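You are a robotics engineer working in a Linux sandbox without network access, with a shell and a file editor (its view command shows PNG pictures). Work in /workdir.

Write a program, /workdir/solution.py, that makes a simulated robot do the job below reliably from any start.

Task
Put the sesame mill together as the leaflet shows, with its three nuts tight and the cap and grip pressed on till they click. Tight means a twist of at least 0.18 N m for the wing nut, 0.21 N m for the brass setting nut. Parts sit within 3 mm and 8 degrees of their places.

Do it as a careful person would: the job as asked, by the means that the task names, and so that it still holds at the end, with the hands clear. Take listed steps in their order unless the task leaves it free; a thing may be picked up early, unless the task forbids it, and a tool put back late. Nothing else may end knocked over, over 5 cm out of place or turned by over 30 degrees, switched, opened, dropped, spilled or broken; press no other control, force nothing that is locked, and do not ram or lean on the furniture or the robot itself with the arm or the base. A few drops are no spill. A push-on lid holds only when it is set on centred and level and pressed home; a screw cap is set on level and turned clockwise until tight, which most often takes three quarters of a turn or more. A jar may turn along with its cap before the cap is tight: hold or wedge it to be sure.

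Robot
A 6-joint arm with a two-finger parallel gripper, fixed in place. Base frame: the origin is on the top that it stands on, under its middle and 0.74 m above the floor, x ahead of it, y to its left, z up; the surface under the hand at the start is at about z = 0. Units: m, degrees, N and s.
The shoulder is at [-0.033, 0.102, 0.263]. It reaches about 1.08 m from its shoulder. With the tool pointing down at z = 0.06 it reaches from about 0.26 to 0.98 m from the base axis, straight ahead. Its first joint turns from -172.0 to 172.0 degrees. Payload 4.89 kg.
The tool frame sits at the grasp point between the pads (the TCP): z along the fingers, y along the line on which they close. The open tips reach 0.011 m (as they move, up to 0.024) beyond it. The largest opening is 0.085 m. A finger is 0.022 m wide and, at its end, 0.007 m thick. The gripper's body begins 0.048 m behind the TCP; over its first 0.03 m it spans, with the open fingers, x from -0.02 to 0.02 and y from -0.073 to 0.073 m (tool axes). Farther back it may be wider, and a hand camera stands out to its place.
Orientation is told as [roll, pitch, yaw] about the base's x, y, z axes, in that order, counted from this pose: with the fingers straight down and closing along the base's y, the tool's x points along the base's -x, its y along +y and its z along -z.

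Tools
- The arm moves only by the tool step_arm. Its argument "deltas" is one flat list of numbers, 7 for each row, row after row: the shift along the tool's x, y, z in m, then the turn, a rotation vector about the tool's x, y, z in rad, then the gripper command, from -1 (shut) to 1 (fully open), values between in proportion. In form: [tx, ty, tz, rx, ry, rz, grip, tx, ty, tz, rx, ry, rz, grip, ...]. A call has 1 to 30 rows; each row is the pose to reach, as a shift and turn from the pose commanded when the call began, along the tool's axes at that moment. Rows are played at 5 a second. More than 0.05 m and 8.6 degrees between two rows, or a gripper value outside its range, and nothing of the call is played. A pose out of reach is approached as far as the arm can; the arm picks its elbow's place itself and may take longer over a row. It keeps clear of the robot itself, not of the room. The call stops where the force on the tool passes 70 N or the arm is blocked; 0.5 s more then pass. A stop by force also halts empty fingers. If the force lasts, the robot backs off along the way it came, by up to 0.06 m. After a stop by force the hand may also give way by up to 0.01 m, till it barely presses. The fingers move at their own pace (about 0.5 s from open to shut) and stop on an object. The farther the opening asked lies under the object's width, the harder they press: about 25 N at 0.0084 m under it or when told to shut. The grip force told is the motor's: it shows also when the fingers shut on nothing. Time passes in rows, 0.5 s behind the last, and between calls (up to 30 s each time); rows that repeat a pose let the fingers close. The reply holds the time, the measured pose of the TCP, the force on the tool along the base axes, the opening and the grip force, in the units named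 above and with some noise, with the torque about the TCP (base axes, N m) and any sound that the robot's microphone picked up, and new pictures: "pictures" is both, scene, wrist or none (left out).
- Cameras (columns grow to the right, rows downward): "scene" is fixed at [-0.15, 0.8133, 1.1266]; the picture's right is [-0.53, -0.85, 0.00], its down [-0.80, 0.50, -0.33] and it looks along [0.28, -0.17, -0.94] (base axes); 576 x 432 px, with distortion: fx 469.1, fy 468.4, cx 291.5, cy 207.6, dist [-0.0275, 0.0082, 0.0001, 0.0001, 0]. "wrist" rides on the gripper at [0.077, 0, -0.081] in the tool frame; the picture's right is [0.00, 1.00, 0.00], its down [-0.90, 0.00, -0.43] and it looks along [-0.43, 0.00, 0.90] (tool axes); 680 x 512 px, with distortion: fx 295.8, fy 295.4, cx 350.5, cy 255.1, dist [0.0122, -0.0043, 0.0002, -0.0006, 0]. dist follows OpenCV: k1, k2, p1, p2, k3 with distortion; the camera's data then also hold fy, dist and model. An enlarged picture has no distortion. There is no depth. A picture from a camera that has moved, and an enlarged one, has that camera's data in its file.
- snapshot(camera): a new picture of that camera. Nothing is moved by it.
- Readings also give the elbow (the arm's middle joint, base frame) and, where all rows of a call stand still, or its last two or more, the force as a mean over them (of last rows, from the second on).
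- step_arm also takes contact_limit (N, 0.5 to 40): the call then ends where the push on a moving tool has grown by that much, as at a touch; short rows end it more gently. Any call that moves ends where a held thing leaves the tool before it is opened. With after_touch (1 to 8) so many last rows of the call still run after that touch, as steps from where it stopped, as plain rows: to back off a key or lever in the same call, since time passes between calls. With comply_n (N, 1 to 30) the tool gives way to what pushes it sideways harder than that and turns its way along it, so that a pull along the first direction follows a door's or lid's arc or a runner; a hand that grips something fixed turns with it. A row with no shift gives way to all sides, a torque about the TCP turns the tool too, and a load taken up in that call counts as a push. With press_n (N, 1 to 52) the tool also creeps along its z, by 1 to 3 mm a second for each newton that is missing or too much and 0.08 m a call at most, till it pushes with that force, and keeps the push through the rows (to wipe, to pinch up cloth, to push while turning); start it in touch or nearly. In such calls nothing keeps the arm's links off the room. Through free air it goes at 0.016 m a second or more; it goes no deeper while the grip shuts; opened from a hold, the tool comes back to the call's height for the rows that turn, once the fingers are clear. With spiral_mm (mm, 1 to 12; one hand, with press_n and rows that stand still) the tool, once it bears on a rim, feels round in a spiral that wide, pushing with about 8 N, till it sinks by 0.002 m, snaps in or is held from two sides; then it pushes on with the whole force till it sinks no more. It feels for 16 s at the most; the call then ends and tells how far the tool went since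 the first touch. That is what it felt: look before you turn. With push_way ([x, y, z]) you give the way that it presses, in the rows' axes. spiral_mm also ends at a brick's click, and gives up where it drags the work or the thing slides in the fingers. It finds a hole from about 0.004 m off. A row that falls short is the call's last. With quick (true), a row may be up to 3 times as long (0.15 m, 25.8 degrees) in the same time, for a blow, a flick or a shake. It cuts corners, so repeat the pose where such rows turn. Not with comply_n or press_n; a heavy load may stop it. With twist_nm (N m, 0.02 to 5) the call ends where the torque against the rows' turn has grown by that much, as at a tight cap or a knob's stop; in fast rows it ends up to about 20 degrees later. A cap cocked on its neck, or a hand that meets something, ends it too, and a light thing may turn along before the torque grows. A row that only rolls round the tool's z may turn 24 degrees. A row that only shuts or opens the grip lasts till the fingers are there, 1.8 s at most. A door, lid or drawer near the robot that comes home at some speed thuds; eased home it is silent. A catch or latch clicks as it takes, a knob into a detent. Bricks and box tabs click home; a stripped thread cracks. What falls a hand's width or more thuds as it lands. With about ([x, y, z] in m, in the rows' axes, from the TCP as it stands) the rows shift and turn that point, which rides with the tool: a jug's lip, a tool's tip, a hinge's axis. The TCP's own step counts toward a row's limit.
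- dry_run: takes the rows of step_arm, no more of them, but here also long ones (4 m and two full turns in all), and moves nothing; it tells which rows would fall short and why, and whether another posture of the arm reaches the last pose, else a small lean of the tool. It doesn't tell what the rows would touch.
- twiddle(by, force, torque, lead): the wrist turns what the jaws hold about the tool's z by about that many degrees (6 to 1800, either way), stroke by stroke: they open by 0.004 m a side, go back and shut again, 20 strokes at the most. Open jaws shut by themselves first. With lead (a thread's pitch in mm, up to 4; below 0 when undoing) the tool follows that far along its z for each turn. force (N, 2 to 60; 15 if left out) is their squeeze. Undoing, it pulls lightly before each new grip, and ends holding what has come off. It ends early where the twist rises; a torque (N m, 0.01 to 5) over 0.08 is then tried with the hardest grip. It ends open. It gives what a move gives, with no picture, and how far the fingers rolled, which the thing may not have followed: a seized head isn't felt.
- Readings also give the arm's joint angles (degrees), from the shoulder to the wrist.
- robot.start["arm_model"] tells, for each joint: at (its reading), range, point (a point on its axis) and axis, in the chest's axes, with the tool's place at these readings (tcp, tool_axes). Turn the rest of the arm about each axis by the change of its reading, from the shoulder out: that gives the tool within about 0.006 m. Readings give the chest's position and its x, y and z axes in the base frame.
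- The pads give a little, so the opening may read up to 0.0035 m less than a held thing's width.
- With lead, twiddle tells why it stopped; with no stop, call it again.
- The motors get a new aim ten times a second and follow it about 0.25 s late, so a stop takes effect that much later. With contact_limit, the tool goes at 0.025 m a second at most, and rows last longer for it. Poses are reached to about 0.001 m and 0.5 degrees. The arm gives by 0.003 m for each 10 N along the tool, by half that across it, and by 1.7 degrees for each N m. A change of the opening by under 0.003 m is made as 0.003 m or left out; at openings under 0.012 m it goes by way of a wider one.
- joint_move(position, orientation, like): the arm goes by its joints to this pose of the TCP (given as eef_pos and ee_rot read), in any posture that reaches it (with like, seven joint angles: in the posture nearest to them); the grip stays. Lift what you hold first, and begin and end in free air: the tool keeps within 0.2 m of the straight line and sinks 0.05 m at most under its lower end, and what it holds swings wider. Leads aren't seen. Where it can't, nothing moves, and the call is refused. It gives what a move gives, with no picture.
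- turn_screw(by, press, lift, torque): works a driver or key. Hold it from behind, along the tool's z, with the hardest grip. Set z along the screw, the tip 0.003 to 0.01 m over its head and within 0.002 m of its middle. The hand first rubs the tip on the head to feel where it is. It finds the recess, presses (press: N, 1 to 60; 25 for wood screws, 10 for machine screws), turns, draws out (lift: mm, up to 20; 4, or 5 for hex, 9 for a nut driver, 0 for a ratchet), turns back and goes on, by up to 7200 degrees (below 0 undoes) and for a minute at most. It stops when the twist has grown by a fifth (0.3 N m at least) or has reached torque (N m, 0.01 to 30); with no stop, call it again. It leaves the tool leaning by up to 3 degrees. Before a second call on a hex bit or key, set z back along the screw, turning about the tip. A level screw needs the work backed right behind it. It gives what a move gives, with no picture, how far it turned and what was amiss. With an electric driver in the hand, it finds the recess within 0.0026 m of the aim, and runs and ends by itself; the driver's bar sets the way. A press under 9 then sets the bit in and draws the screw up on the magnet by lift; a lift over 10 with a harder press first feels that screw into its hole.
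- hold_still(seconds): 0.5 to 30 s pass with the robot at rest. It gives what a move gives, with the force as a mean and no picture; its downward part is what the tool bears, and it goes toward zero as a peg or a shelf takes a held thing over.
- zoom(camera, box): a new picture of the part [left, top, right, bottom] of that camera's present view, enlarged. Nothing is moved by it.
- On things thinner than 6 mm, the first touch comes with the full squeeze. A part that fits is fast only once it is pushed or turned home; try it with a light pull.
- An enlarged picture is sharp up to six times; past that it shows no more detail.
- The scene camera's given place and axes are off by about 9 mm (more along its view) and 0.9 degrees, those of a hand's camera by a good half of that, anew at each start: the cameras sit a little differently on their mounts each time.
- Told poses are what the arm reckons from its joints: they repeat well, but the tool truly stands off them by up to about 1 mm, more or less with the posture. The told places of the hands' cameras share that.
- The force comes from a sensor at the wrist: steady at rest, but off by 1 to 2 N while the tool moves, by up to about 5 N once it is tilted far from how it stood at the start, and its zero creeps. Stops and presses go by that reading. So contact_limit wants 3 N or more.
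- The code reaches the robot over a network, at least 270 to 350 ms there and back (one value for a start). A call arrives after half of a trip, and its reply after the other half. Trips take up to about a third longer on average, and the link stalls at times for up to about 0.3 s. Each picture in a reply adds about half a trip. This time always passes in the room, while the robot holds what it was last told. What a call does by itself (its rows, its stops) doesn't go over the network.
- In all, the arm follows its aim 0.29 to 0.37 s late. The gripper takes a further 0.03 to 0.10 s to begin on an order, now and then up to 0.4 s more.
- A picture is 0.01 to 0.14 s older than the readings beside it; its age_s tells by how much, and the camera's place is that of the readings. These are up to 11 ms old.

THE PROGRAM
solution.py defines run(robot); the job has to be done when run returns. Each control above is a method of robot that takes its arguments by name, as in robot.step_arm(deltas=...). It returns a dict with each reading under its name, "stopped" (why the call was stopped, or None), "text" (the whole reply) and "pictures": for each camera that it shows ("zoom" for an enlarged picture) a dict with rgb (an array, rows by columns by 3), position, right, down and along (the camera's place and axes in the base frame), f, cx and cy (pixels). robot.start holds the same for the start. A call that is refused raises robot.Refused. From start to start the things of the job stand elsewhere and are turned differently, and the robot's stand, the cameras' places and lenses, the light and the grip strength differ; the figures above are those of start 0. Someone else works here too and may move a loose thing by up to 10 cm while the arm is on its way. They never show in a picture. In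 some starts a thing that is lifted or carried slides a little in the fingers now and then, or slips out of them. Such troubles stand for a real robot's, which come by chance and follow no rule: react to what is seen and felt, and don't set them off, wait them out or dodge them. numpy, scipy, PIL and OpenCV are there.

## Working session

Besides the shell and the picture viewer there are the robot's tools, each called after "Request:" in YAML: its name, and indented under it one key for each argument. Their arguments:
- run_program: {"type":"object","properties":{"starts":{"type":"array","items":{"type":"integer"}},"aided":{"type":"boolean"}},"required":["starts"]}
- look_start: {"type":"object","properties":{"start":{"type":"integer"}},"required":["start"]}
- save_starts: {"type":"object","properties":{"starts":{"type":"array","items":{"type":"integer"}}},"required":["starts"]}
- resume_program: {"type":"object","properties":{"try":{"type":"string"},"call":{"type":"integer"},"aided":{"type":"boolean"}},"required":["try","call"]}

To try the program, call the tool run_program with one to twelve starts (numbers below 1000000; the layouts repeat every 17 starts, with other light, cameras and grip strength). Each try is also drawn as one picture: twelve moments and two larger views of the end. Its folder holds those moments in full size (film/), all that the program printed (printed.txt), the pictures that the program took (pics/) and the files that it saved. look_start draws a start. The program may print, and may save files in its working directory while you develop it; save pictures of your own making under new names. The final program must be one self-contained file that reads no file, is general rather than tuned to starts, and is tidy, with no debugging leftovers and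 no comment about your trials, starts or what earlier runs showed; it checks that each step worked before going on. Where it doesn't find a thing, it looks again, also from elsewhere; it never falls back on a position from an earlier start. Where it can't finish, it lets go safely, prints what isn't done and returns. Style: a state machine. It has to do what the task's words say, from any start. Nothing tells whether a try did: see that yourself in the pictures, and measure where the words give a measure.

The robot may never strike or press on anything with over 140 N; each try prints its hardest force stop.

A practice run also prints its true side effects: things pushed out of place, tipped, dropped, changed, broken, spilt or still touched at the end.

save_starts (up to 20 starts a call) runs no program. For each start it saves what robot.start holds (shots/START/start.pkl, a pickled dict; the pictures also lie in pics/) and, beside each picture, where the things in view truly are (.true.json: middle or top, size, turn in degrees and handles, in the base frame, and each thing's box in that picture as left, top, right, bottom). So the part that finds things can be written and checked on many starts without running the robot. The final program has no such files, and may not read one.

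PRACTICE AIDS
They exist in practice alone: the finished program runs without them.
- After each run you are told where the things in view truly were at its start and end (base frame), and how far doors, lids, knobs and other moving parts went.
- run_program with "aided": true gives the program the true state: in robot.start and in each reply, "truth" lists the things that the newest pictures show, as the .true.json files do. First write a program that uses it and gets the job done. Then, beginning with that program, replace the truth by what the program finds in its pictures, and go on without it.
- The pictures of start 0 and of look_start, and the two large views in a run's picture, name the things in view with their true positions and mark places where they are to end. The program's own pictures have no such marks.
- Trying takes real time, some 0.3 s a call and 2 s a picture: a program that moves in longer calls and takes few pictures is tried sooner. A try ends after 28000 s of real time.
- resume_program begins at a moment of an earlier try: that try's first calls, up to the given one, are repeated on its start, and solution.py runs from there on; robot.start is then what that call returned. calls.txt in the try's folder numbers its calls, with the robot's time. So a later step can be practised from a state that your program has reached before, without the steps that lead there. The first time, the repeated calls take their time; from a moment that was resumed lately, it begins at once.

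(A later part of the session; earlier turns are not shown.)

```bash
cd /workdir && cat src/f_hand.py src/g_fit.py
```

```text
# ---------------------------------------------------------------- picking and placing

def twins(pose, period):
    """The poses in which a part with this period looks the same as in this one."""
    return [pose @ turn(z=angle) for angle in range(0, 360, period or 15)]


def best_seat(seats, held, gap, cloud):
    """Of these poses for a held part, the one that leaves the hand most room, and that room."""
    tools = [seat @ inverse(held) for seat in seats]
    rooms = [room(tool, gap, cloud) for tool in tools]
    best = np.argmax([min(free, 8) - abs(posture(tool)[1]) / 200 for free, tool in zip(rooms, tools)])
    return seats[best], rooms[best]


def above_floor(part, holds):
    """Those of the holds in which the hand stays over what the part lies on."""
    floor = part.foot() + 0.4
    return [hold for hold in holds if carry(part.pose @ hold.tool, hold.corners())[:, 2].min() > floor]


# Directions, in the tool frame, that may point up when a part is set down.
SLANTS = np.array([(turn(y=-lean) @ turn(x=side))[:3, 2] * -1
                   for lean in range(-35, 71, 5) for side in range(-50, 51, 10)])


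def landing(part, hold, most_lean=71):
    """The pose over the origin in which a part in this hold is best let go, and what that costs.

    It should be as upright as it can, yet not have far to fall when the hand is just clear of the table.
    """
    held = inverse(hold.tool)
    ups = np.vstack([held[:3, 2], SLANTS])
    ups = ups[ups[:, 2] < -np.cos(np.radians(most_lean))]
    foot = (carry(held, part.shape.cloud) @ ups.T).min(0)
    lowest = np.minimum(foot, (hold.corners() @ ups.T).min(0) - 1)
    tilts = np.degrees(np.arccos(np.clip(ups @ held[:3, 2], -1, 1)))
    costs = tilts / 6 + 6 * (tilts > 33) + (foot - lowest) / 3 + 2 * ups[:, 2]
    best = costs.argmin()
    tool = shift(z=-lowest[best])
    tool[:3, :3] = Rotation.align_vectors([UP], [ups[best]])[0].as_matrix()
    return shift(*-part.middle(tool @ held)[:2]) @ tool @ held, costs[best]


class Hand:
    """Takes parts up and brings them to their places."""

    def __init__(self, arm, bench):
        self.arm, self.bench = arm, bench
        self.hold = self.held = None  # how the part is gripped, and its pose in the tool frame

    def way_to(self, goal):
        level = self.hold is not None and abs(goal[2, 2] - self.arm.aim[2, 2]) < 0.05
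        return waypoints(self.arm.aim, goal, level)

    def travel(self, goal, **options):
        self.arm.sync()
        self.arm.go(*self.way_to(goal), rest=2, **options)

    def can_reach(self, tool):
        return self.arm.can_go(*self.way_to(approach(tool)[0]), tool)

    def plan_hold(self, part, seats):
        """The best hold for taking the part up and setting it on one of seats(hold); None if there is none."""
        cloud, ranked = self.bench.cloud(but=part), []
        for hold in above_floor(part, part.holds):
            tool = part.pose @ hold.tool
            free = room(tool, hold.opening, cloud)
            if free > 0.5:
                ranked.append((part.cost_of(hold) - min(free, 12) + abs(posture(tool)[1]) / 100, hold))
        for _, hold in sorted(ranked, key=lambda entry: entry[0]):
            if (best_seat(seats(hold), inverse(hold.tool), hold.opening, cloud)[1] > 0.5
                    and self.can_reach(part.pose @ hold.tool)):
                return hold
        return None

    def plan_shift(self, part):
        """The best hold for standing the part upright, or more nearly so, on a free place; None if there is none."""
        cloud, own = self.bench.cloud(but=part), carry(part.pose, part.shape.cloud)
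        holds = [hold for hold in above_floor(part, part.pinch_holds())
                 if clearance(part.pose @ hold.tool, hold.width + 3, own) > 0.5
                 and all(clearance(tool, hold.opening, own) > 2 for tool in approach(part.pose @ hold.tool)[1:])]
        holds += above_floor(part, part.holds) if tilt_of(part.pose) < 20 or part.kind == 'hopper' else []
        for hold in sorted(holds, key=lambda hold: part.cost_of(hold) + landing(part, hold)[1]):
            if room(part.pose @ hold.tool, hold.opening, cloud) > 1 and self.can_reach(part.pose @ hold.tool):
                return hold
        return None

    def hover(self, part, hold):
        self.travel(approach(part.pose @ hold.tool)[0], opening=hold.opening)

    def grasp(self, part, hold, slack=0.0):
        """Comes down from over the part and shuts the fingers on it; slack is how unsure its width is there."""
        arm, tool = self.arm, part.pose @ hold.tool
        arm.move(*approach(tool), step=8, contact_limit=7, rest=2)
        if length((arm.aim - tool)[:3, 3]) > 1.5:
            part.doubts.append((hold, 20))
            raise Setback('the fingers met something beside it')
        self.held = inverse(arm.pose) @ part.pose
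        self.held[1, 3] = inverse(hold.tool)[1, 3]
        arm.set_opening(SHUT)
        self.hold = hold._replace(width=np.clip(arm.gap, hold.width - slack, hold.width + slack))
        if not self.holding():
            part.doubts.append((hold, 8))
            raise Setback('it is not between the pads')

    def lift(self, part):
        loose = raised(self.arm.aim, 4)
        clear = shift(*self.bench.way_out(part)) @ loose
        self.arm.go(loose, clear, raised(clear, 12), step=8)

    def holding(self):
        return self.hold is not None and self.hold.width - 2.5 < self.arm.gap < self.hold.width + 2

    def inspect(self, part):
        """Looks how the part sits between the pads; tells whether it still sits about as it was taken."""
        view = self.arm.look(part.middle(self.arm.pose @ self.held), part.radius + 8)
        taken, across = view.tool @ self.held, view.tool[:3, 1]
        along = np.cross(across, UP)
        along /= length(along)
        pivot = carry(view.tool, (0, 0, tip_reach(self.hold.width) - 4))

        def fitted(yaw):
            """From the part turned by yaw: the share of edges that match, its slide along the pads, and its pose."""
            def model(n):
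                tilted = turned_about(pivot, *(across * n[3] + UP * (yaw + n[4])))
                return shift(*(along * n[0] + across * n[1] + UP * n[2])) @ tilted @ taken, None

            numbers, share = refine([view], part.shape, model, (1, 0.3, 0.1, 0.3, 1 if part.shape.period else 0.01))
            return share - 0.05 * bool(yaw), abs(numbers[0]), model(numbers)[0]

        yaws = (0, -3, 3, -6, 6) if part.shape.period and not part.thread else (0,)
        share, slide, pose = max(map(fitted, yaws), key=lambda found: found[0])
        DEBUG('inspect', part, view, taken, pose, np.r_[slide, (pose - taken)[:3, 3], yaw_of(pose @ inverse(taken))], share)
        self.held = inverse(view.tool) @ pose
        return share > part.least_share and slide < (2.5 if part.kind == 'hopper' else 1.2)

    def bring(self, part, goal):
        """Carries the part to this pose in free air."""
        self.travel(goal @ inverse(self.held))
        if not (self.holding() and self.inspect(part)):
            raise Setback('it has moved in the fingers')
        self.arm.land(goal @ inverse(self.held))

    def height_over(self, seat):
        return (self.arm.pose @ self.held)[2, 3] - seat[2, 3]

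    def lower(self, seat, limit=10):
        """Lowers the held part toward seat till it bears; tells how far over seat it then is."""
        self.arm.move(raised(self.arm.aim, -self.height_over(seat) - 2.5), step=5, contact_limit=limit, rest=1)
        if not self.holding():
            raise Setback('it has left the fingers')
        return self.height_over(seat)

    def insert(self, part, seat):
        """Lowers the held part onto seat; where it bears on a rim, it feels round for the way in."""
        arm = self.arm
        for twist in (0, 4, -8, 4):
            if self.lower(seat) < 2:
                return
            if twist and part.shape.period:
                axis = shift(*seat[:3, 3])
                arm.move(axis @ turn(z=twist) @ inverse(axis) @ raised(arm.aim, 1), rest=1)
            arm.play([arm.aim] * 2, press_n=8, spiral_mm=3, push_way=(-arm.aim[2, :3]).tolist())
            DEBUG_NOTE('spiral', part.name, round(self.height_over(seat), 1), arm.reply['text'])
        if self.lower(seat) > 2:
            raise Setback('it does not go down')

    def release(self, part, height):
        """Lets go and rises till the TCP is this high."""
        part.pose = self.arm.pose @ self.held
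        self.arm.set_opening(self.hold.opening)
        self.hold = self.held = None
        away = approach(self.arm.aim)[1]
        self.arm.go(away, step=8)
        self.arm.go(within_reach(raised(away, max(height - away[2, 3], 0))), step=25)

    def free_places(self, part, pose, cloud):
        """The pose moved to places on the table, the clearest first, and turned as the part will be in the mill."""
        mill, period = self.bench.mill, part.shape.period or 15
        places = [carry(mill, spot) for spot in product(range(-200, 41, 30), range(-280, 241, 30), [20])
                  if DRAWER_LANE.distances(np.array(spot)) > part.radius + 10]
        places.sort(key=lambda place: length((place - self.arm.pose[:3, 3])[:2]) / 20
                    - min(length(cloud[:, :2] - place[:2]).min() - part.radius, 70))
        wanted = yaw_of(mill @ part.seat) - yaw_of(pose)
        yaws = sorted(range(0, 360, 15), key=lambda yaw: abs(wrap(yaw - wanted, period)))
        return [upright(*place[:2], 0, yaw) @ pose for place in places[:30] for yaw in yaws]

    def set_down(self, part):
        """Lets go of the held part on a free place of the table, as nearly upright as the hold allows."""
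        arm, hold, cloud = self.arm, self.hold, self.bench.cloud(but=part)
        for most_lean in (71, 56, 41, 21):
            for pose in self.free_places(part, landing(part, hold, most_lean)[0], cloud):
                tool = pose @ hold.tool
                if abs(posture(tool)[1]) < 150 and room(tool, hold.opening, cloud) > 8 and self.can_reach(tool):
                    self.travel(raised(tool, HOVER + 15))
                    arm.move(raised(tool, -1), step=5, contact_limit=5, rest=1)
                    self.release(part, 120)
                    return
        raise Setback('there is no free place to set it down')


# ---------------------------------------------------------------- fastening

FIRM_TWIST = 0.26  # N m; more than either kind of nut has to have


def slide_in(hand, seat):
    """Sets the held drawer on the plate and slides it in as far as seat."""
    arm, start = hand.arm, hand.arm.pose @ hand.held
    arm.move(raised(arm.aim, 0.5 - hand.height_over(seat)), step=5, contact_limit=7, rest=1)
    if not arm.move(shift(*(seat - start)[:2, 3]) @ arm.aim, step=5, contact_limit=9, rest=1):
        raise Setback('it does not enter its slot')
    hand.lower(seat, 5)


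def push_home(hand, drawer):
    """Pushes the drawer to its stop, with a finger on either side of its handle."""
    arm, mill = hand.arm, hand.bench.mill

    def behind(x):
        return mill @ shift(x - 58.3, 0, PLATE_TOP + 17) @ FINGERS_DOWN @ turn(y=-20) @ shift(z=-tip_reach(22))

    start = behind((inverse(mill) @ drawer.pose)[0, 3] - 10)
    hand.travel(raised(start, 50), opening=22)
    if not arm.move(start, step=6, contact_limit=7):
        raise Setback('the fingers met something behind it')
    arm.move(behind(6), step=5, contact_limit=12)
    arm.go(behind(-30), raised(behind(-30), 60), step=15)


def screw(hand, nut, seat):
    """Runs a nut down its thread stroke by stroke, and tightens it; tells whether it is tight."""
    arm, thread, winged = hand.arm, nut.thread, nut.kind == 'wing nut'
    width, foot, yaw = nut.holds[0].width, max(nut.pose[2, 3], seat[2, 3]), yaw_of(nut.pose)
    lean, stroke = (7, 180) if winged else (0, 300)  # leaning keeps the knuckles off the axle

    def stand(yaw):
        toward_axle = bearing((hand.bench.mill - seat)[:3, 3])
        return hand_at((*seat[:2, 3], foot + 7), yaw, lean, toward_axle) @ shift(z=4 - tip_reach(width))

    def wound_back():
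        """The place to grip from which the wrist has far to roll; a wing nut is taken between its wings."""
        if winged:
            return min(stand(yaw), stand(yaw + 180), key=lambda tool: abs(posture(tool)[1] + 75))
        return stand(posture(stand(0))[0] + 152)

    def roll(by, per_row, **options):
        parts = np.linspace(0, 1, int(np.ceil(by / per_row)) + 1)[1:]
        return arm.play([arm.aim @ shift(z=thread.pitch * by * part / 360) @ turn(z=by * part)
                         for part in (*parts, 1)], **options)

    def grip():
        """Takes the nut, and tells the twist that the hand reads when it is free."""
        arm.sync()
        arm.move(wound_back(), step=7, contact_limit=8, rest=1)
        idle = arm.twist
        arm.set_opening(SHUT)
        if abs(arm.gap - width) > 2.5:
            raise Setback('it is not between the pads')
        return idle

    def let_go():
        arm.set_opening(width + 10)
        lift = 20 * winged
        arm.go(raised(arm.aim, lift), raised(wound_back(), lift), rest=1)

    def tighten(idle):
        """Turns on in small steps till the twist is reached, or it proves that the nut still runs free."""
        twists = [0.0]
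        while max(twists) < thread.tight and len(twists) < (37 if max(twists) > 0.1 else 11):
            roll(3, 3)
            twists.append(arm.twist - idle)
        DEBUG_NOTE('tighten', nut.name, _, round(foot, 1), np.round(twists, 2), arm.gap)
        return max(twists)

    hand.travel(raised(wound_back(), 25), opening=width + 10)
    snug, twist = False, 0.0
    for _ in range(int((nut.travel + 3) / thread.pitch * 2) + 8):
        idle, begun = grip(), posture(arm.pose)[1]
        if snug:
            snug, twist = False, tighten(idle)
        else:
            per_row = 12 if foot > seat[2, 3] + 1.5 else 7
            snug = not roll(min(stroke, 29 * per_row, ROLL_LIMIT - 3 - begun), per_row, twist_nm=0.09)
        foot = max(foot - thread.pitch * (posture(arm.pose)[1] - begun) / 360, seat[2, 3])
        yaw = yaw_of(arm.pose @ FINGERS_DOWN)
        if twist > FIRM_TWIST:
            break
        let_go()
    arm.set_opening(width + 12)
    arm.go(raised(arm.aim, 30), step=10)
    return twist > FIRM_TWIST


def press(hand, part, seat):
    """Presses on a part with the shut fingertips, harder and harder till it clicks or the push is at its limit."""
    arm, clicks = hand.arm, hand.arm.clicks
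    top = part.pose[2, 3] + part.height
    over = hand_at((*seat[:2, 3], top + 6), yaw_of(hand.bench.mill)) @ shift(z=-tip_reach(SHUT))
    hand.travel(over, opening=SHUT)
    idle = arm.force[2]
    arm.move(raised(over, seat[2, 3] + part.height - top - 12), step=3, contact_limit=4)
    for _ in range(20):
        if arm.force[2] - idle > 52 or arm.clicks > clicks:
            break
        arm.play([raised(arm.aim, -2)] * 2)
    DEBUG_NOTE('press', part.name, round(arm.force[2] - idle), arm.clicks - clicks, round(arm.pose[2, 3] - tip_reach(0), 1))
    arm.go(raised(over, 20), step=8)
```

```bash
cd /workdir && cat src/d_scene.py src/e_parts.py
```

```text
# ---------------------------------------------------------------- the bench

def green_spots(rgb, camera, focal, centre):
    """Where on the table the large green patches of a picture lie, the largest first."""
    red, green, blue = cv2.split(cv2.GaussianBlur(rgb, (0, 0), 1).astype(np.float32) + 4)
    mask = ((green > 1.3 * red) & (green > 1.03 * blue)).astype(np.uint8)
    _, _, stats, middles = cv2.connectedComponentsWithStats(cv2.morphologyEx(mask, cv2.MORPH_OPEN, np.ones((3, 3))))
    spots = []
    for area, middle in sorted(zip(stats[1:, cv2.CC_STAT_AREA], map(tuple, middles[1:])), reverse=True):
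        ray = camera[:3, :3] @ (*((middle - centre) / focal), 1)
        depth = (35 - camera[2, 3]) / min(ray[2], -1e-3)
        spot = camera[:3, 3] + depth * ray
        if area * (depth / focal) ** 2 > 2500 and 250 < length(spot[:2]) < 1000:
            spots.append(spot)
    return spots


def calibrate(views, mill):
    """The mill's pose and the camera's true mount, from pictures of the mill at different turns of the wrist."""
    marks = np.array([(x, y, DECK_TOP) for x in (-45, 55) for y in (-80, 80)])
    pixels = [view.project(carry(fit([view], MILL, mill, 24, 3, rise=5)[0], marks)) for view in views]
    leeway = np.array([20, 20, 0.02, 5, 6, 6, 6, 1, 1, 1])

    def model(n):
        return shift(*n[:3]) @ mill @ turn(z=n[3]), CAMERA_MOUNT @ shift(*n[4:7]) @ turn(*n[7:])

    def residuals(n):
        pose, mount = model(n)
        return np.r_[np.ravel([view.project(carry(pose, marks), mount) - seen for view, seen in zip(views, pixels)]),
                     n / leeway]

    rough = least_squares(residuals, np.zeros(10), loss='soft_l1', f_scale=2).x
    for view in views:
        view.mount = model(rough)[1]
    numbers, share = refine(views, MILL, lambda n: model(rough + n), leeway, (2.5, 1.5, 0.8, 0.6))
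    return *model(rough + numbers), share


def leaflet_shape():
    """A board that leans back; its frame lies at the middle of its front edge."""
    shape = Shape(3.0)
    for z in range(0, 265, 15):
        shape.block(z / 2, 193, -210, 210, z, z + 15)
    return shape


LEAFLET = leaflet_shape()
# Where a loose part may come to lie, in the mill's frame: the height, and the ranges of x and y.
TABLE = 0.0, (-380, 300), (-520, 520)
FLOORS = [TABLE, (PLATE_TOP, (-124, 64), (-60, 60)), (DECK_TOP, (-50, 58), (-DECK_SIDE, DECK_SIDE))]
# The room in front of the plate that the drawer and the hand need.
DRAWER_LANE = Shape(3.0).block(-159, -124, -30, 30, 7, 200).block(-195, -124, -45, 45, 17, 200)


def find_leaflet(view, mill, table_tint):
    """Where the leaflet stands behind the mill: the place with paper within its outline and wood round it."""
    rim = [(y, 8) for y in range(-195, 196, 15)] + [(y, z) for y in (-202, 202) for z in range(15, 90, 10)]
    within = np.array([(0.6 * z, y, z) for y, z in rim])
    without = np.array([(-8, y, 0) if z == 8 else (0.6 * z, y * 1.1, z) for y, z in rim])
    shifts = np.stack(np.meshgrid(np.arange(70, 300, 6), np.arange(-240, 240, 8), 0), -1).reshape(-1, 1, 3)

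    def paper(points, yaw):
        tints = view.tints(carry(mill, carry(turn(z=yaw), points) + shifts)) - table_tint
        return np.nan_to_num(np.clip((tints[..., 1] - tints[..., 0]) / 0.22 - 1, -1, 1)).sum(1)

    yaws = np.arange(-20, 21, 2)
    scores = np.array([paper(within, yaw) - paper(without, yaw) for yaw in yaws])
    turned, shifted = np.unravel_index(scores.argmax(), scores.shape)
    return mill @ upright(*shifts[shifted, 0], yaws[turned])


class Bench:
    """What is known of where things are, and the looking that finds it out."""

    def __init__(self, arm, parts):
        self.arm, self.parts = arm, parts
        self.mill = self.leaflet = self.table_tint = None

    def solids(self, but=None):
        return [(MILL, self.mill)] + [(part.shape, part.pose) for part in self.parts
                                      if part is not but and part.pose is not None]

    def cloud(self, but=None):
        """Points on all that the hand must not touch."""
        slope = [(z / 2 - 6, y, z) for y in range(-220, 221, 10) for z in range(0, 271, 10)]
        return np.vstack([carry(self.leaflet, slope)] + [carry(pose, shape.cloud) for shape, pose in self.solids(but)])

    def way_out(self, part):
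        """The level shift that takes a part clear of the deck's overhang."""
        x, y, z = carry(inverse(self.mill) @ part.pose, part.shape.cloud).T
        under = np.max(DECK_SIDE + 6 - np.abs(y[(np.abs(x - 4) < 59) & (z < 46)]), initial=0.0)
        return self.mill[:3, 1] * np.sign(y.mean()) * (under if under < 40 else 0.0)

    def in_lane(self, part):
        return DRAWER_LANE.distances(carry(inverse(self.mill) @ part.pose, part.shape.cloud)).min() < 0

    def coloured_like(self, part, views, points, slack):
        """Whether these points have the part's colour, as far as the pictures show it."""
        tint = median_tint(views, points, 0.4) if len(points) else None
        return tint is None or colour_miss(tint - self.table_tint, part.colour) <= slack

    def confirm(self, part):
        """Measures a loose part from near by; tells whether it stands about where it was."""
        view = self.arm.look(part.middle(), part.radius + 12)
        pose, share = fit([view], part.shape, part.pose, 6, 4, self.solids(but=part))
        DEBUG('confirm', part, view, part.pose, pose, (pose - part.pose)[:3, 3], share)
        if share > part.least_share:
            part.pose = pose
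        return share > part.least_share

    def rise(self, height=TRAVEL_HEIGHT):
        """The commanded pose, raised to this height if it is lower."""
        return within_reach(shift(z=max(height - self.arm.aim[2, 3], 0)) @ self.arm.aim)

    def look_down(self, point, yaw, height, radius=None):
        """A picture of a place from above it, or from as near there as the hand has room."""
        stand = within_reach(hand_at((*point[:2], height), yaw))
        while abs(posture(stand)[1]) > ROLL_LIMIT - 10:
            stand = stand @ turn(z=20)
        goals = [self.rise(), stand] if self.leaflet is None else waypoints(self.arm.aim, self.clear_stand(stand))
        self.arm.go(*goals, roughly=True, opening=FULL_OPENING, rest=2)
        return self.arm.look(None if radius is None else point, radius)

    def clear_stand(self, stand):
        """The pose, moved up and toward the mill's front till nothing is near the hand."""
        cloud = self.cloud()
        for _ in range(20):
            if (reachable(stand) and free_space(stand, FULL_OPENING, cloud) > 15
                    and carry(inverse(self.mill), stand[:3, 3])[0] < 200):
                return stand
            stand = within_reach(shift(*(-10 * self.mill[:3, 0] + 15 * UP * (stand[2, 3] < 300))) @ stand)
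        return self.rise()

    def mill_guesses(self):
        """Places where the mill may be: what the fixed camera shows first, then all round the robot."""
        picture = self.arm.robot.snapshot(camera='scene')['pictures']['scene']
        yield from green_spots(picture['rgb'], camera_pose(picture), picture['f'],
                               np.array([picture['cx'], picture['cy']]))[:3]
        for angle in (0, 35, -35, 70, -70):
            self.arm.go(self.rise(380))
            view = self.look_down(heading(bearing(self.arm.pose[:3, 3]) + angle) * 550, 0, 380)
            yield from green_spots(view.rgb, view.camera, view.focal, view.centre)[:2]

    def find_mill(self):
        for guess in self.mill_guesses():
            self.arm.go(self.rise(340))
            view = self.look_down(guess, bearing(guess) - 60, 340, 230)
            plan = Plan([view], shift(*guess[:2]), (-260, 260), (-260, 260), 2.0)
            for pose in plan.matches(MILL, shift(), 2):
                pose, share = fit([view], MILL, pose, 6, 2, rise=8)
                if share > 0.5 and self.measure_mill(shift(z=-pose[2, 3]) @ pose):
                    return
        raise Setback('the mill is not to be seen')

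    def measure_mill(self, mill):
        """Fixes the mill's pose and the camera's mount from several sides; tells whether the pictures agree."""
        middle, views = carry(mill, (-15, 0, 60)), []
        above = carry(mill, (0, 0, 235))
        straight = posture(hand_at(above, 0))[0]
        offsets = {150: (0, 0, 0), 90: (-50, 70, 0), 30: (-70, 0, 0),
                   -30: (0, 0, -50), -90: (-50, -70, 0), -150: (0, 0, 0)}
        stands = [hand_at(above, straight + angle) @ shift(*offset) for angle, offset in offsets.items()]
        stands.append(hand_at(carry(mill, (-110, 0, 230)), yaw_of(mill), 25, yaw_of(mill)))
        for stand in stands:
            self.arm.go(stand, rest=3)
            views.append(self.arm.look(middle, 100))
        self.mill, self.arm.mount, share = calibrate(views, mill)
        return share > 0.6

    def survey(self, yaw=0.0):
        """Finds the leaflet and the loose parts that stand upright; gives its pictures of the whole table."""
        places = [(-170, -310), (80, -310), (80, -105), (80, 105), (80, 310), (-170, 310), (-170, 105), (-170, -105)]
        yaw += yaw_of(self.mill)
        views = [self.look_down(carry(self.mill, (*place, 0)), yaw, 300, 175) for place in places]
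        if self.leaflet is None:
            table = np.stack(np.meshgrid(np.arange(-280, 90, 10), np.arange(-400, 400, 10), 0), -1).reshape(-1, 3)
            self.table_tint = median_tint(views, carry(self.mill, table))
            view = self.look_down(carry(self.mill, (130, 0, 0)), yaw, 380)
            self.leaflet = find_leaflet(view, self.mill, self.table_tint)
        self.locate(views)
        return views

    def locate(self, views):
        """Gives each loose part, the large ones first, the free place on the table where it matches best."""
        loose, plan = [part for part in self.parts if not part.mounted], Plan(views, self.mill, *TABLE[1:])
        for part in loose:
            part.pose = None
        for part in sorted(loose, key=lambda part: -part.radius):
            found = best_first(self.matches(part, part.shape, plan, [shift()], 8, 0.0))
            DEBUG_FOUND(part, found)
            if found and found[0].share > 0.55:
                part.pose = found[0].pose

    def matches(self, part, shape, plan, rests, count, colour_slack):
        """Places on a plan that have the part's colour, and its edges as it lies in one of the rests."""
        solids = self.solids(but=part)
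        free = plan.free_cells([(LEAFLET, self.leaflet), *solids])
        for pose in [pose for rest in rests for pose in plan.matches(shape, rest, count, free)]:
            middle, body = part.middle(pose), carry(pose, part.shape.body)
            views = sorted(plan.views, key=lambda view: length(view.project(middle) - view.size / 2))[:3]
            views = [view for view in views if view.frames(view.project(middle))]
            top = body[body[:, 2] >= np.quantile(body[:, 2], 0.6)]
            if views and self.coloured_like(part, views, top, colour_slack):
                squat = part.radius < 15 and yaw_period(shape, pose) > shape.period
                for angle in (0, 90) if squat else (0,):
                    yield match(views, shape, turned_about(middle, 0, 0, angle) @ pose, 1 + part.radius / 12, solids)

    def matches_near(self, part, views, middle, reach, count, cell):
        """The part's matches within reach of a place, on the table or on the mill and whichever way up."""
        found, middle = [], carry(inverse(self.mill), middle)
        for z, *ranges in FLOORS:
            xs, ys = (np.clip(span, mean - reach, mean + reach) for span, mean in zip(ranges, middle))
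            if np.ptp(xs) and np.ptp(ys):
                plan = Plan(views, raised(self.mill, z), xs, ys, cell, part.radius)
                found += self.matches(part, part.shape.whole, plan, part.rests, count, 0.2)
        return best_first(found)

    def search(self, part, middle):
        """Looks for a part round a place, from two sides."""
        yaw = posture(hand_at((*middle[:2], 300), 0))[0]
        self.hunt(part, [self.look_down(middle, yaw + side, 300, 175) for side in (-45, 45)], middle, 170)

    def hunt(self, part, views, middle, reach):
        """Examines the places that look most like the part in these pictures, till one of them holds it."""
        part.pose, tried = None, []
        found = self.matches_near(part, views, middle, reach, 4, 1.0)
        found.sort(key=lambda guess: -guess.merit / (1 + (part.foot(guess.pose) > 4)))  # the mill's own edges mislead
        DEBUG_FOUND(part, found)
        for guess in [part.middle(guess.pose) for guess in found if guess.share > part.least_share - 0.1]:
            if part.pose is None and len(tried) < 3 and all(length((guess - old)[:2]) > part.radius for old in tried):
                tried.append(guess)
                part.pose = self.examine(part, guess)

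    def examine(self, part, middle):
        """How the part lies at this place, seen from near by and three sides; None if it isn't there."""
        yaw, height = posture(hand_at(middle, 0))[0], middle[2] + 95 + part.radius / 2
        views = [self.look_down(middle, yaw + side, height, part.radius + 22) for side in (120, 0, -120)]
        return self.judge(part, views, middle)

    def judge(self, part, views, middle):
        """The pose that explains these pictures best: flat on a floor or, if that fits far better, propped up."""
        found = self.matches_near(part, views, middle, 8 + part.radius / 4, 1, max(0.5, part.radius / 50))
        DEBUG_FOUND(part, found)
        if not found:
            return None
        if part.kind == 'drawer':  # its upside-down outline matches when it stands, too
            found = [flat for flat in found if tilt_of(flat.pose) < 20 and flat.merit > 0.7 * found[0].merit] or found
        solids = self.solids(but=part)
        flat, best = max(((flat, match(views, part.shape.whole, flat.pose, 1, solids, rise=5, sway=10))
                          for flat in found[:2]), key=lambda pair: pair[1].merit)
        if best.merit < 1.3 * found[0].merit:
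            best = found[0]
        elif length(swing_between(best.pose[2, :3], flat.pose[2, :3])) < 5:
            best = best._replace(pose=flat.pose)
        DEBUG('examine', part, views[1], found[0].pose, best.pose, [found[0].merit, best.merit], best.share)
        return best.pose if best.share > part.least_share + 0.04 and best.merit > 0.1 else None

    def face_mill(self, side):
        """Goes to where the camera sees the mill aslant from the front, this far to its left."""
        yaw = yaw_of(self.mill)
        stand = hand_at(carry(self.mill, (-110, side, 215)), yaw, 25, yaw)
        if apart(self.arm.aim, stand) > 1:
            self.arm.go(self.rise(215), stand, opening=FULL_OPENING, rest=3)

    def off_seat(self, part, seat):
        """Measures how far a part in the mill is from its seat, along the way it goes in; None if it isn't there."""
        self.face_mill(part.seat[1, 3])
        out = -self.mill[:3, 0] if part.kind == 'drawer' else UP
        view = self.arm.look(part.middle(seat) + 6 * out, part.radius + 14)
        solids = self.solids(but=part)
        poses = [shift(*(out * off)) @ seat @ stance for stance in part.stances for off in np.arange(-1, 20, 0.7)]
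        pose = max(poses, key=lambda pose: edge_score(view, part.shape, pose, solids))

        def model(n):
            return shift(*(n[:3] + out * n[3])) @ pose @ turn(z=n[4]), None

        numbers, share = refine([view], part.shape, model, (0.1, 0.1, 0.1, 1.0, 5 if part.shape.period else 0.01),
                                solids=solids)
        pose = model(numbers)[0]
        DEBUG('seated', part, view, seat, pose, np.r_[(pose - seat)[:3, 3], yaw_of(inverse(seat) @ pose)], share)
        body = carry(pose, part.shape.body)
        if (share < part.least_share or edge_score(view, part.shape, pose, solids) < part.least_share / 2
                or not self.coloured_like(part, [view], body[~view.hidden(body, solids)], 0.2)):
            return None
        part.pose = pose
        return (pose - seat)[:3, 3] @ out


# ---------------------------------------------------------------- the parts

ANY_SIDE, BY_THE_SIDES, BY_THE_ENDS = range(0, 360, 15), (90, 270), (0, 180)
OFF_THE_FLATS = [angle + half for angle in range(-45, 46, 15) for half in (0, 180)]


class Hold(NamedTuple):
    """A way to grip a part: tool is in the part's frame, width lies between the pads, a low cost is better."""
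    tool: np.ndarray
    width: float
    cost: float

    @property
    def opening(self):
        return min(max(self.width + 11, 16), FULL_OPENING)

    def corners(self):
        """The corners of the hand, shut on the part and open, in the tool frame."""
        return np.vstack([hand_shape(round(gap)).corners for gap in (self.width, self.opening)]).reshape(-1, 3)


def clasps(width, floor, sides, leans=(0,), spot=(0, 0), cost=0.0):
    """Holds that close on a spot of a part from these sides, with no corner of a finger lower than floor.

    A lean over 0 raises the camera's side of the hand. Earlier leans are better.
    """
    def tips(lean):
        height = floor + 9 * np.sin(np.radians(abs(lean))) + abs(lean) / 25
        return shift(-lean / 12, 0, height) @ FINGERS_DOWN @ turn(y=lean)

    return [Hold(shift(*spot) @ turn(z=side - 90) @ tips(lean) @ shift(z=-tip_reach(width)), width, cost + 3 * rank)
            for rank, lean in enumerate(leans) for side in sides]


def drawer_holds():
    by_the_box = [clasps(52, 12, BY_THE_SIDES, (0, 15), (x, 0), abs(x) / 10) for x in (0, -15, 15, 28)]
    by_a_wall = [clasps(4, 22, BY_THE_SIDES, (0, 15), (x, y), 6 + abs(x) / 10) for x in (0, -25) for y in (-24, 24)]
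    return sum(by_the_box + by_a_wall, clasps(14, 16, BY_THE_SIDES, (0, 15), (-61, 0), 8))


def hopper_holds():
    """They pinch its sloping wall."""
    wall, tips = shift(32, 0, 20) @ turn(y=45), FINGERS_DOWN @ shift(z=-tip_reach(2))
    return [Hold(turn(z=side) @ wall @ turn(z=half) @ tips, 3, 0) for side in ANY_SIDE for half in (-90, 90)]


def ring_holds(width, leans):
    """Low holds, and high ones for a ring that stands against the mill's plate."""
    return clasps(width, 1.5, ANY_SIDE, leans) + clasps(width, PLATE_TOP + 0.5, ANY_SIDE, (0, -10, 10), cost=15)


HOLDS = {
    'drawer': drawer_holds(),
    'bush': ring_holds(16, (30, 0, -20)),
    'disc': clasps(56, 1.3, OFF_THE_FLATS, (30, 0, -20)) + clasps(50, 1.3, BY_THE_SIDES, (0, -20), cost=4),
    'runner': clasps(20, 35, ANY_SIDE, (0, 20, -20)),
    'housing': clasps(44, 32.5, ANY_SIDE, (30, 0, -20)),
    'spacer': ring_holds(16, (0, 15, 26, -20)),
    'wing nut': clasps(14, 2, BY_THE_SIDES, (0, 15, -15, 26)) + clasps(34, 10, BY_THE_ENDS, (0, 15, -15), cost=12),
    'hopper': hopper_holds(),
    'crank': (clasps(28, 1.5, BY_THE_SIDES, (0, 15, -15)) + clasps(14, 1.5, BY_THE_SIDES, (0, 15, -15), (32, 0), 9)
              + clasps(14, 1.5, BY_THE_SIDES, (0, 15, -15), (46, 0), 12)),
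    'collar': clasps(22, 1.3, ANY_SIDE, (0, 15, -15, 26, -26)),
    'nut': ring_holds(32, (0, 15, -15, -26)),
    'cap': ring_holds(16, (0, 15, -15, -26)),
    'grip': clasps(27, 14, ANY_SIDE, (0, 15, -15, 26, -26))}


def pinches(width, z, x=0.0, sides=range(0, 180, 30)):
    """Places where the pads can meet a part from two sides: frames that close along their y, and the width."""
    return [(upright(x, 0, z, side), width) for side in sides]


def end_pinches(height, x, y):
    return [(shift(x, y, height / 2) @ turn(x=90), height)]


PINCHES = {
    'drawer': (sum((pinches(52, z, x, [0]) for x in (-30, 0, 30) for z in (8, 26)), [])
               + end_pinches(34, 0, -20) + end_pinches(34, 0, 20)),
    'bush': pinches(16, 6.5), 'spacer': pinches(16, 6), 'collar': pinches(22, 4), 'cap': pinches(16, 5),
    'disc': pinches(50, 6, sides=[0]) + pinches(56, 6, sides=range(30, 151, 30)),
    'runner': pinches(20, 25) + pinches(20, 45) + pinches(56, 6),
    'housing': pinches(70, 20) + pinches(44, 38),
    'wing nut': pinches(34, 12, sides=[84, 90, 96]) + end_pinches(18.5, 0, 0),
    'hopper': pinches(51, 6),
    'crank': pinches(28, 6, 0, [0]) + pinches(14, 6, 32, [0]) + end_pinches(12, 0, -10) + end_pinches(12, 0, 10),
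    'nut': pinches(32, 9),
    'grip': pinches(27, 26) + pinches(21, 7)}
COLOURS = {'drawer': 'wood', 'grip': 'wood', 'bush': 'brass', 'nut': 'brass', 'housing': 'red', 'cap': 'red',
           'collar': 'blue'}
# The share of its edges that a close picture of a part has to show; wood and bright metal have soft ones.
LEAST_SHARES = {'drawer': 0.33, 'grip': 0.33, 'hopper': 0.33, 'crank': 0.38}


class Thread(NamedTuple):
    pitch: float
    travel: float  # how far over its seat the nut first takes the thread
    tight: float  # the twist in N m that it is given


THREADS = {'wing nut': Thread(1.0, 6.0, 0.31), 'nut': Thread(1.25, 7.5, 0.33)}
SNAP_TRAVEL = {'cap': 1.0, 'grip': 1.4}
# How far a part may stand turned from its seat; the runner sets where the crank points.
MOST_ASKEW = {'disc': 5.0, 'runner': 2.0}
# The ways in which a part may stand turned on its seat; the crank droops till its nut is tight.
STANCES = {'wing nut': [turn(z=angle) for angle in range(-90, 90, 6)],
           'disc': [turn(z=angle) for angle in range(-90, 90, 6)],
           'runner': [turn(z=angle) for angle in range(-30, 30, 5)],
           'crank': [turn(y=angle) for angle in range(0, 15, 2)]}

# The other ways in which a part may lie after a fall; a plain ring is the same either way up.
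ON_SIDE, ON_OTHER_SIDE, ON_HEAD = turn(x=90), turn(x=-90), turn(x=180)
TUMBLES = {'drawer': [ON_SIDE, ON_OTHER_SIDE, ON_HEAD, turn(y=90)],
           'bush': [ON_SIDE], 'spacer': [ON_SIDE], 'collar': [ON_SIDE],
           'disc': [ON_SIDE @ turn(z=roll) for roll in (0, 45, 90, 135)] + [ON_HEAD],
           'runner': [turn(x=110)],
           'housing': [ON_SIDE @ turn(z=roll) for roll in (-20, 0, 20)] + [turn(x=137), ON_HEAD],
           'wing nut': [ON_SIDE @ turn(z=roll) for roll in (-18, 18)] + [turn(x=120)],
           'hopper': [turn(x=58), ON_HEAD],
           'crank': [turn(y=2.8) @ ON_SIDE, turn(y=2.8) @ ON_OTHER_SIDE, turn(y=-8) @ ON_HEAD],
           'nut': [ON_SIDE, ON_HEAD],
           'cap': [ON_SIDE, turn(x=139), ON_HEAD],
           'grip': [turn(x=83), turn(x=146), ON_HEAD]}


class Part:
    """One part: where it belongs in the mill's frame, and where it is now in the base frame."""

    def __init__(self, name, kind, seat, entry):
        self.name, self.kind, self.seat = name, kind, seat
        self.entry = entry  # height of its foot where it first meets the mill
        self.shape, self.holds, self.colour = SHAPES[kind], HOLDS[kind], COLOURS.get(kind, 'grey')
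        self.thread = THREADS.get(kind)
        self.travel = self.thread.travel if self.thread else SNAP_TRAVEL.get(kind, 0.0)
        self.stances = STANCES.get(kind, [turn()])
        surface = np.vstack([self.shape.cloud, self.shape.points])
        self.rests = [raised(rest, -carry(rest, surface)[:, 2].min()) for rest in [turn(), *TUMBLES[kind]]]
        self.height = self.shape.bounds[1][2]
        self.least_share = LEAST_SHARES.get(kind, 0.48)
        self.pose, self.steps = None, 0
        self.doubts = []  # holds that have not served, and what any like them now cost more
        self.mounted, self.fastened, self.done = False, not self.travel, False

    def middle(self, pose=None):
        return carry(self.pose if pose is None else pose, self.shape.middle)

    @property
    def radius(self):
        return length(np.subtract(*self.shape.bounds)) / 2

    def foot(self, pose=None):
        return carry(self.pose if pose is None else pose, self.shape.cloud)[:, 2].min()

    def cost_of(self, hold):
        def alike(tool):
            return length((tool - hold.tool)[:3, 3]) < 15 and length((tool - hold.tool)[:3, :3].ravel()) < 0.6

        return hold.cost + sum(extra for old, extra in self.doubts if alike(old.tool))

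    def pinch_holds(self):
        """Holds with level jaws and any lean, whichever way up the part lies; a shallow one costs more."""
        for frame, width in PINCHES[self.kind]:
            at = self.pose @ frame
            slope = abs(at[2, 1])
            if slope < 0.27:
                level = hand_at(at[:3, 3] - UP * slope * width / 2, bearing(at[:3, 1]) - 90)
                width *= np.sqrt(1 - slope ** 2)
                for half, lean, off, depth in product((0, 180), range(-30, 61, 10), (-7, 0, 7), (1, 2, 3, 6, 10)):
                    tool = level @ turn(z=half) @ turn(y=lean) @ shift(off, 0, depth - tip_reach(width))
                    yield Hold(inverse(self.pose) @ tool, width, 9 / depth + abs(off) / 6 + abs(lean) / 40)


def leaflet_order():
    left, right = shift(y=STUD_OFFSET), shift(y=-STUD_OFFSET)
    return [
        Part('drawer', 'drawer', shift(z=PLATE_TOP), PLATE_TOP + 15),
        Part('brass bush', 'bush', shift(z=DECK_TOP), AXLE_TOP),
        Part('lower disc', 'disc', upright(0, 0, DECK_TOP, 90), AXLE_TOP),
        Part('runner', 'runner', upright(0, 0, 67, 92), AXLE_TOP),
        Part('housing', 'housing', upright(0, 0, DECK_TOP, 90), AXLE_TOP),
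        Part('first spacer', 'spacer', right @ shift(z=62), STUD_TOP),
        Part('second spacer', 'spacer', left @ shift(z=62), STUD_TOP),
        Part('first wing nut', 'wing nut', right @ shift(z=74), STUD_TOP),
        Part('second wing nut', 'wing nut', left @ shift(z=74), STUD_TOP),
        Part('hopper', 'hopper', shift(z=86), AXLE_TOP),
        Part('crank', 'crank', upright(0, 0, 122, -90), AXLE_TOP),
        Part('blue collar', 'collar', shift(z=134), AXLE_TOP),
        Part('brass setting nut', 'nut', shift(z=142), AXLE_TOP),
        Part('axle cap', 'cap', shift(z=160), AXLE_TOP),
        Part('crank grip', 'grip', shift(0, -CRANK_THROW, 134), 146.0)]
```

```bash
cd /workdir && cat src/c_arm.py
```

```text
# ---------------------------------------------------------------- moving

FIRST_AXIS, SHOULDER_HEIGHT, WRIST_OFFSET = np.array([60.0, 0, 0]), 263.0, 133.7
UPPER_ARM, FOREARM, WRIST_LINK, WRIST_TO_TCP, ARM_RADIUS = 425.0, 392.0, 100.0, 242.0, 60.0
SHUT, FULL_OPENING, ROLL_LIMIT, FOLD_LIMIT, HOVER, TRAVEL_HEIGHT = 0.0, 85.0, 168.0, 48.0, 40.0, 250.0


class Setback(Exception):
    """A step did not go as it should."""


def posture(tool):
    """For a pose of the tool: the first joint, the last joint, and the way from the shoulder to the wrist."""
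    wrist = tool[:3, 3] - WRIST_TO_TCP * tool[:3, 2] - FIRST_AXIS
    first = bearing(wrist) - np.degrees(np.arcsin(min(WRIST_OFFSET / length(wrist[:2]), 1)))
    across = heading(first + 90)
    outward = np.cross(tool[:3, 2], across)
    outward /= length(outward) + 1e-9
    roll = np.degrees(np.arctan2(tool[:3, 1] @ outward, -tool[:3, 0] @ outward))
    return first, roll, wrist - WRIST_LINK * outward - WRIST_OFFSET * across - SHOULDER_HEIGHT * UP


def wrist_roll(start, goal):
    """About how far the tool rolls between two poses, going the way round that the last joint allows."""
    (first0, roll0, _), (first1, roll1, _) = posture(start), posture(goal)
    return roll1 - roll0 - wrap(first1 - first0)


def upper_arm_rise(way):
    """The upper arm's angle over the level, for this way from the shoulder to the wrist."""
    stretch = length(way)
    bend = (UPPER_ARM ** 2 + stretch ** 2 - FOREARM ** 2) / (2 * UPPER_ARM * stretch)
    return np.arcsin(way[2] / stretch) + np.arccos(np.clip(bend, -1, 1))


def reach_error(tool):
    """0 where the arm has room for this pose; 1 where it is too far out, -1 where it is too near the robot."""
    first, _, way = posture(tool)
    if length(way) > UPPER_ARM + FOREARM - 12:
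        return 1
    return -1 if way @ heading(first) < 0 or length(way) < 163 or np.degrees(upper_arm_rise(way)) > 103 else 0


def forearm(tool):
    """Points along the middle of the forearm and the wrist's housings, for this pose of the tool."""
    first, _, way = posture(tool)
    shoulder, rise, across = FIRST_AXIS + SHOULDER_HEIGHT * UP, upper_arm_rise(way), heading(first + 90)
    elbow, end = shoulder + UPPER_ARM * (np.cos(rise) * heading(first) + np.sin(rise) * UP), shoulder + way
    bend, wrist = end + WRIST_OFFSET * across, carry(tool, (0, 0, -WRIST_TO_TCP))
    links = (elbow, end, 14), (end - 30 * across, bend, 6), (bend, wrist, 4)
    return np.vstack([np.linspace(*link) for link in links])


def wrist_is_free(tool):
    """Whether the last joint is within its range, and the hand is not folded against the forearm."""
    first, roll, _ = posture(tool)
    return abs(roll) < ROLL_LIMIT and abs(tool[:3, 2] @ heading(first + 90)) < np.sin(np.radians(FOLD_LIMIT))


def reachable(tool):
    return reach_error(tool) == 0 and wrist_is_free(tool)


def within_reach(tool):
    """The pose, moved toward or away from the robot until the arm has room to spare."""
    outward = heading(bearing(tool[:3, 3] - FIRST_AXIS))
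    for _ in range(60):
        error = reach_error(shift(*(10 * outward)) @ tool) + reach_error(shift(*(-10 * outward)) @ tool)
        if not error:
            break
        tool = shift(*(-5 * np.sign(error) * outward)) @ tool
    return tool


def hand_at(position, yaw, lean=0.0, toward=0.0):
    """The tool with its fingers down, or leaning so that they point toward that bearing."""
    return shift(*position) @ turn(*(heading(toward - 90) * lean)) @ turn(z=yaw) @ FINGERS_DOWN


def swing_between(one, other):
    """The rotation vector that takes one direction into the other."""
    swing = np.cross(one, other)
    return swing * np.degrees(np.arctan2(length(swing), one @ other)) / (length(swing) + 1e-12)


def waypoints(start, goal, level=False):
    """The way from one pose in free air to another, over everything on the table; level keeps a held part so."""
    def climb(pose):
        reach = length((pose[:3, 3] - FIRST_AXIS)[:2])
        inward = heading(bearing(pose[:3, 3] - FIRST_AXIS)) * (np.clip(reach, 500, 720) - reach)
        top, lean = shift(*inward) @ raised(pose, max(TRAVEL_HEIGHT - pose[2, 3], 0)), swing_between(pose[:3, 2], -UP)
        straight = [turned_about(top[:3, 3], *lean) @ top] if length(lean) > 35 and not level else []
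        return [within_reach(raised(pose, max(115 - pose[2, 3], 0))), top, *straight]

    up, down = climb(start), climb(goal)[::-1]
    swing = -wrist_roll(up[-1], down[0])
    swing += wrap(yaw_of(goal @ inverse(start)) - swing)
    parts = np.linspace(0, 1, int(abs(swing) / 23.5) + 2)[1:-1] if level else []
    across = [within_reach(shift(*((1 - part) * up[-1] + part * down[0])[:3, 3]) @ turn(z=swing * part)
                           @ shift(*-start[:3, 3]) @ start) for part in parts]
    return [*up, *across, *down, goal]


def clearance(tool, gap, cloud):
    return hand_shape(round(gap)).distances(carry(inverse(tool), cloud)).min(initial=np.inf)


def approach(tool):
    """Poses from over a hold down to it; the last stretch runs in the plane of the pads, at a low angle along them."""
    back = UP - tool[2, 1] * tool[:3, 1]
    back = -25 * tool[:3, 2] if abs(tool[2, 0]) > 0.7 else back / length(back) * (15 + 10 * abs(tool[2, 1]))
    return [shift(*(back + HOVER * UP)) @ tool, shift(*back) @ tool, tool]


def free_space(tool, gap, cloud):
    """How clear hand and arm stay on the last stretch down to this pose."""
    near, links = cloud[length(cloud[:, :2] - tool[:2, 3]) < 290], forearm(tool)
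    by_the_arm = min(cdist(links, cloud[cloud[:, 2] > 45]).min(), links[:, 2].min() - 45) - ARM_RADIUS
    near = near[hand_shape(round(gap)).distances(carry(inverse(raised(tool, HOVER / 2)), near)) < HOVER]
    return min(by_the_arm, *(clearance(raised(tool, height), gap, near) for height in np.linspace(0, HOVER, 8)))


def room(tool, gap, cloud):
    """The free space on the way to a hold and from it; below 0 where the hand can't get there."""
    way = approach(tool)
    if not all(map(reachable, way)) or abs(posture(tool)[1]) > ROLL_LIMIT - 6:
        return -1.0
    return min(free_space(pose, gap, cloud) for pose in way[1:])


class Arm:
    """The robot's controls, with the commanded pose kept track of."""

    def __init__(self, robot):
        self.robot, self.mount, self.clicks = robot, CAMERA_MOUNT, 0
        self._read(robot.start)
        self.aim, self.opening, self.exact = self.pose, self.gap, False

    def _read(self, reply):
        self.reply, self.stopped = reply, reply['stopped']
        self.pose = shift(*np.multiply(reply['eef_pos'], 1000))
        self.pose[:3, :3] = Rotation.from_euler('xyz', reply['ee_rot'], degrees=True).as_matrix()
        self.pose = self.pose @ FINGERS_DOWN
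        self.gap = reply['finger_gap'] * 1000
        self.force, self.twist = np.array(reply['contact_force']), -self.pose[:3, 2] @ reply['torque']
        self.clicks += sum(line.startswith('heard') and ('snap' in line or 'click' in line)
                           for line in reply['text'].splitlines())

    def _deltas(self, poses, openings):
        deltas = []
        for pose, opening in zip(poses, openings):
            step = inverse(self.aim) @ pose
            deltas += [*step[:3, 3] / 1000, *np.radians(turn_vector(step)),
                       np.clip(2 * opening / FULL_OPENING - 1, -1, 1)]
        return [float(value) for value in deltas]

    def play(self, poses, openings=None, **options):
        """One call through these poses; tells whether it ran to its end."""
        openings = [self.opening] * len(poses) if openings is None else openings
        self._read(self.robot.step_arm(deltas=self._deltas(poses, openings), **options))
        self.opening = openings[-1]
        fell_short = 'out of reach' in self.reply['text']
        if fell_short or 'press_n' in options:
            self.aim = self.pose
        else:
            self.aim = poses[-1] if self.stopped is None else self._nearest([self.aim, *poses])
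        ended = self.stopped is None and not fell_short
        self.exact &= ended and 'press_n' not in options
        return ended

    def _nearest(self, poses):
        """The place on the way through these poses that the tool has got to."""
        way = [start @ shift(*(part * step[:3, 3])) @ turn(*(part * turn_vector(step)))
               for start, step in ((start, inverse(start) @ end) for start, end in zip(poses, poses[1:]))
               for part in np.linspace(0, 1, 25)]
        return min(way, key=lambda pose: np.sum(((pose - self.pose) * (57, 57, 57, 1)) ** 2))

    def route(self, start, goal, step):
        """Poses on the straight way to goal."""
        swing, expected = swing_between(start[:3, 2], goal[:3, 2]), wrist_roll(start, goal)
        roll = expected + wrap(yaw_of(inverse(turn(*swing) @ start) @ goal) - expected)
        way = goal[:3, 3] - start[:3, 3]
        only_rolls = length(way) < 0.01 and length(swing) < 0.01
        turning = np.hypot(roll, length(swing)) / (20 if only_rolls else 8)
        count = int(np.ceil(max(length(way) / step, turning, 1)))
        origin = shift(*-start[:3, 3]) @ start
        return [shift(*(start[:3, 3] + way * part)) @ turn(*(swing * part)) @ origin @ turn(z=roll * part)
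                for part in np.arange(1, count + 1) / count]

    def move(self, *goals, opening=None, step=45.0, rest=0, **options):
        """Goes through the goals on straight lines; tells whether it got there."""
        poses, start = [], self.aim
        for goal in goals:
            poses, start = poses + self.route(start, goal, step), goal
        poses += [start] * rest
        if opening is not None:
            self.opening = opening
        calls = -(-len(poses) // 30)
        size = -(-len(poses) // calls)
        return all(self.play(poses[first:first + size], **options) for first in range(0, len(poses), size))

    def go(self, *goals, roughly=False, **options):
        """A move through free air; roughly lets it end where the arm's reach does."""
        if not self.move(*goals, **options) and (self.stopped or not roughly):
            raise Setback('the arm was stopped on its way: ' + str(self.stopped or 'out of reach'))

    def can_go(self, *goals):
        """Asks the robot whether it can follow the straight lines through these goals."""
        poses, start = [], self.aim
        for goal in goals:
            way = self.route(start, goal, 45.0)
            if not all(map(wrist_is_free, way)):
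                return False
            poses, start = poses + way[:0:-8][::-1] + way[:len(way) == 1], goal
        return 'fall short' not in self.robot.dry_run(deltas=self._deltas(poses, [self.opening] * len(poses)))['text']

    def sync(self):
        """In free air: makes the commanded pose exactly known again after a stop."""
        if not self.exact:
            angles = Rotation.from_matrix((self.aim @ FINGERS_DOWN)[:3, :3]).as_euler('xyz', degrees=True)
            with suppress(self.robot.Refused):
                self._read(self.robot.joint_move(position=(self.aim[:3, 3] / 1000).tolist(),
                                                 orientation=angles.tolist(), like=self.reply['joint angles']))
                self.exact = self.stopped is None

    def land(self, goal):
        """Comes to rest at goal; the joints stick in short moves, so a miss is mended by a new run-up."""
        self.go(goal, rest=2)
        for attempt in range(3):
            if apart(self.pose, goal) < 0.5:
                return
            aside = shift(*(heading(bearing(goal[:3, 3] - FIRST_AXIS) + 60 + 120 * attempt) * 7 + 3 * UP)) @ goal
            self.go(aside, aside, goal, rest=3)

    def wait(self, seconds=0.5):
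        self._read(self.robot.hold_still(seconds=seconds))

    def set_opening(self, opening):
        self.play([self.aim] * 2, [opening] * 2)

    def look(self, point=None, radius=None):
        """A picture of what lies within radius of point; of the camera's whole field if they are left out."""
        low, high = np.zeros(2), CAMERA_SIZE
        if point is not None:
            local = carry(inverse(self.pose @ self.mount), point)
            depth = max(local[2], 30.0)
            half = np.minimum(max(CAMERA_FOCAL * radius / depth, 43) * CAMERA_SIZE / CAMERA_SIZE[1], CAMERA_SIZE / 2)
            middle = np.clip(local[:2] / depth * CAMERA_FOCAL + CAMERA_CENTRE, half, CAMERA_SIZE - half)
            low, high = middle - half, middle + half
        reply = self.robot.zoom(camera='wrist', box=[int(value) for value in (*low, *high)])
        return View(reply['pictures']['zoom'], self.pose[:3, 3], self.gap, self.mount)
```

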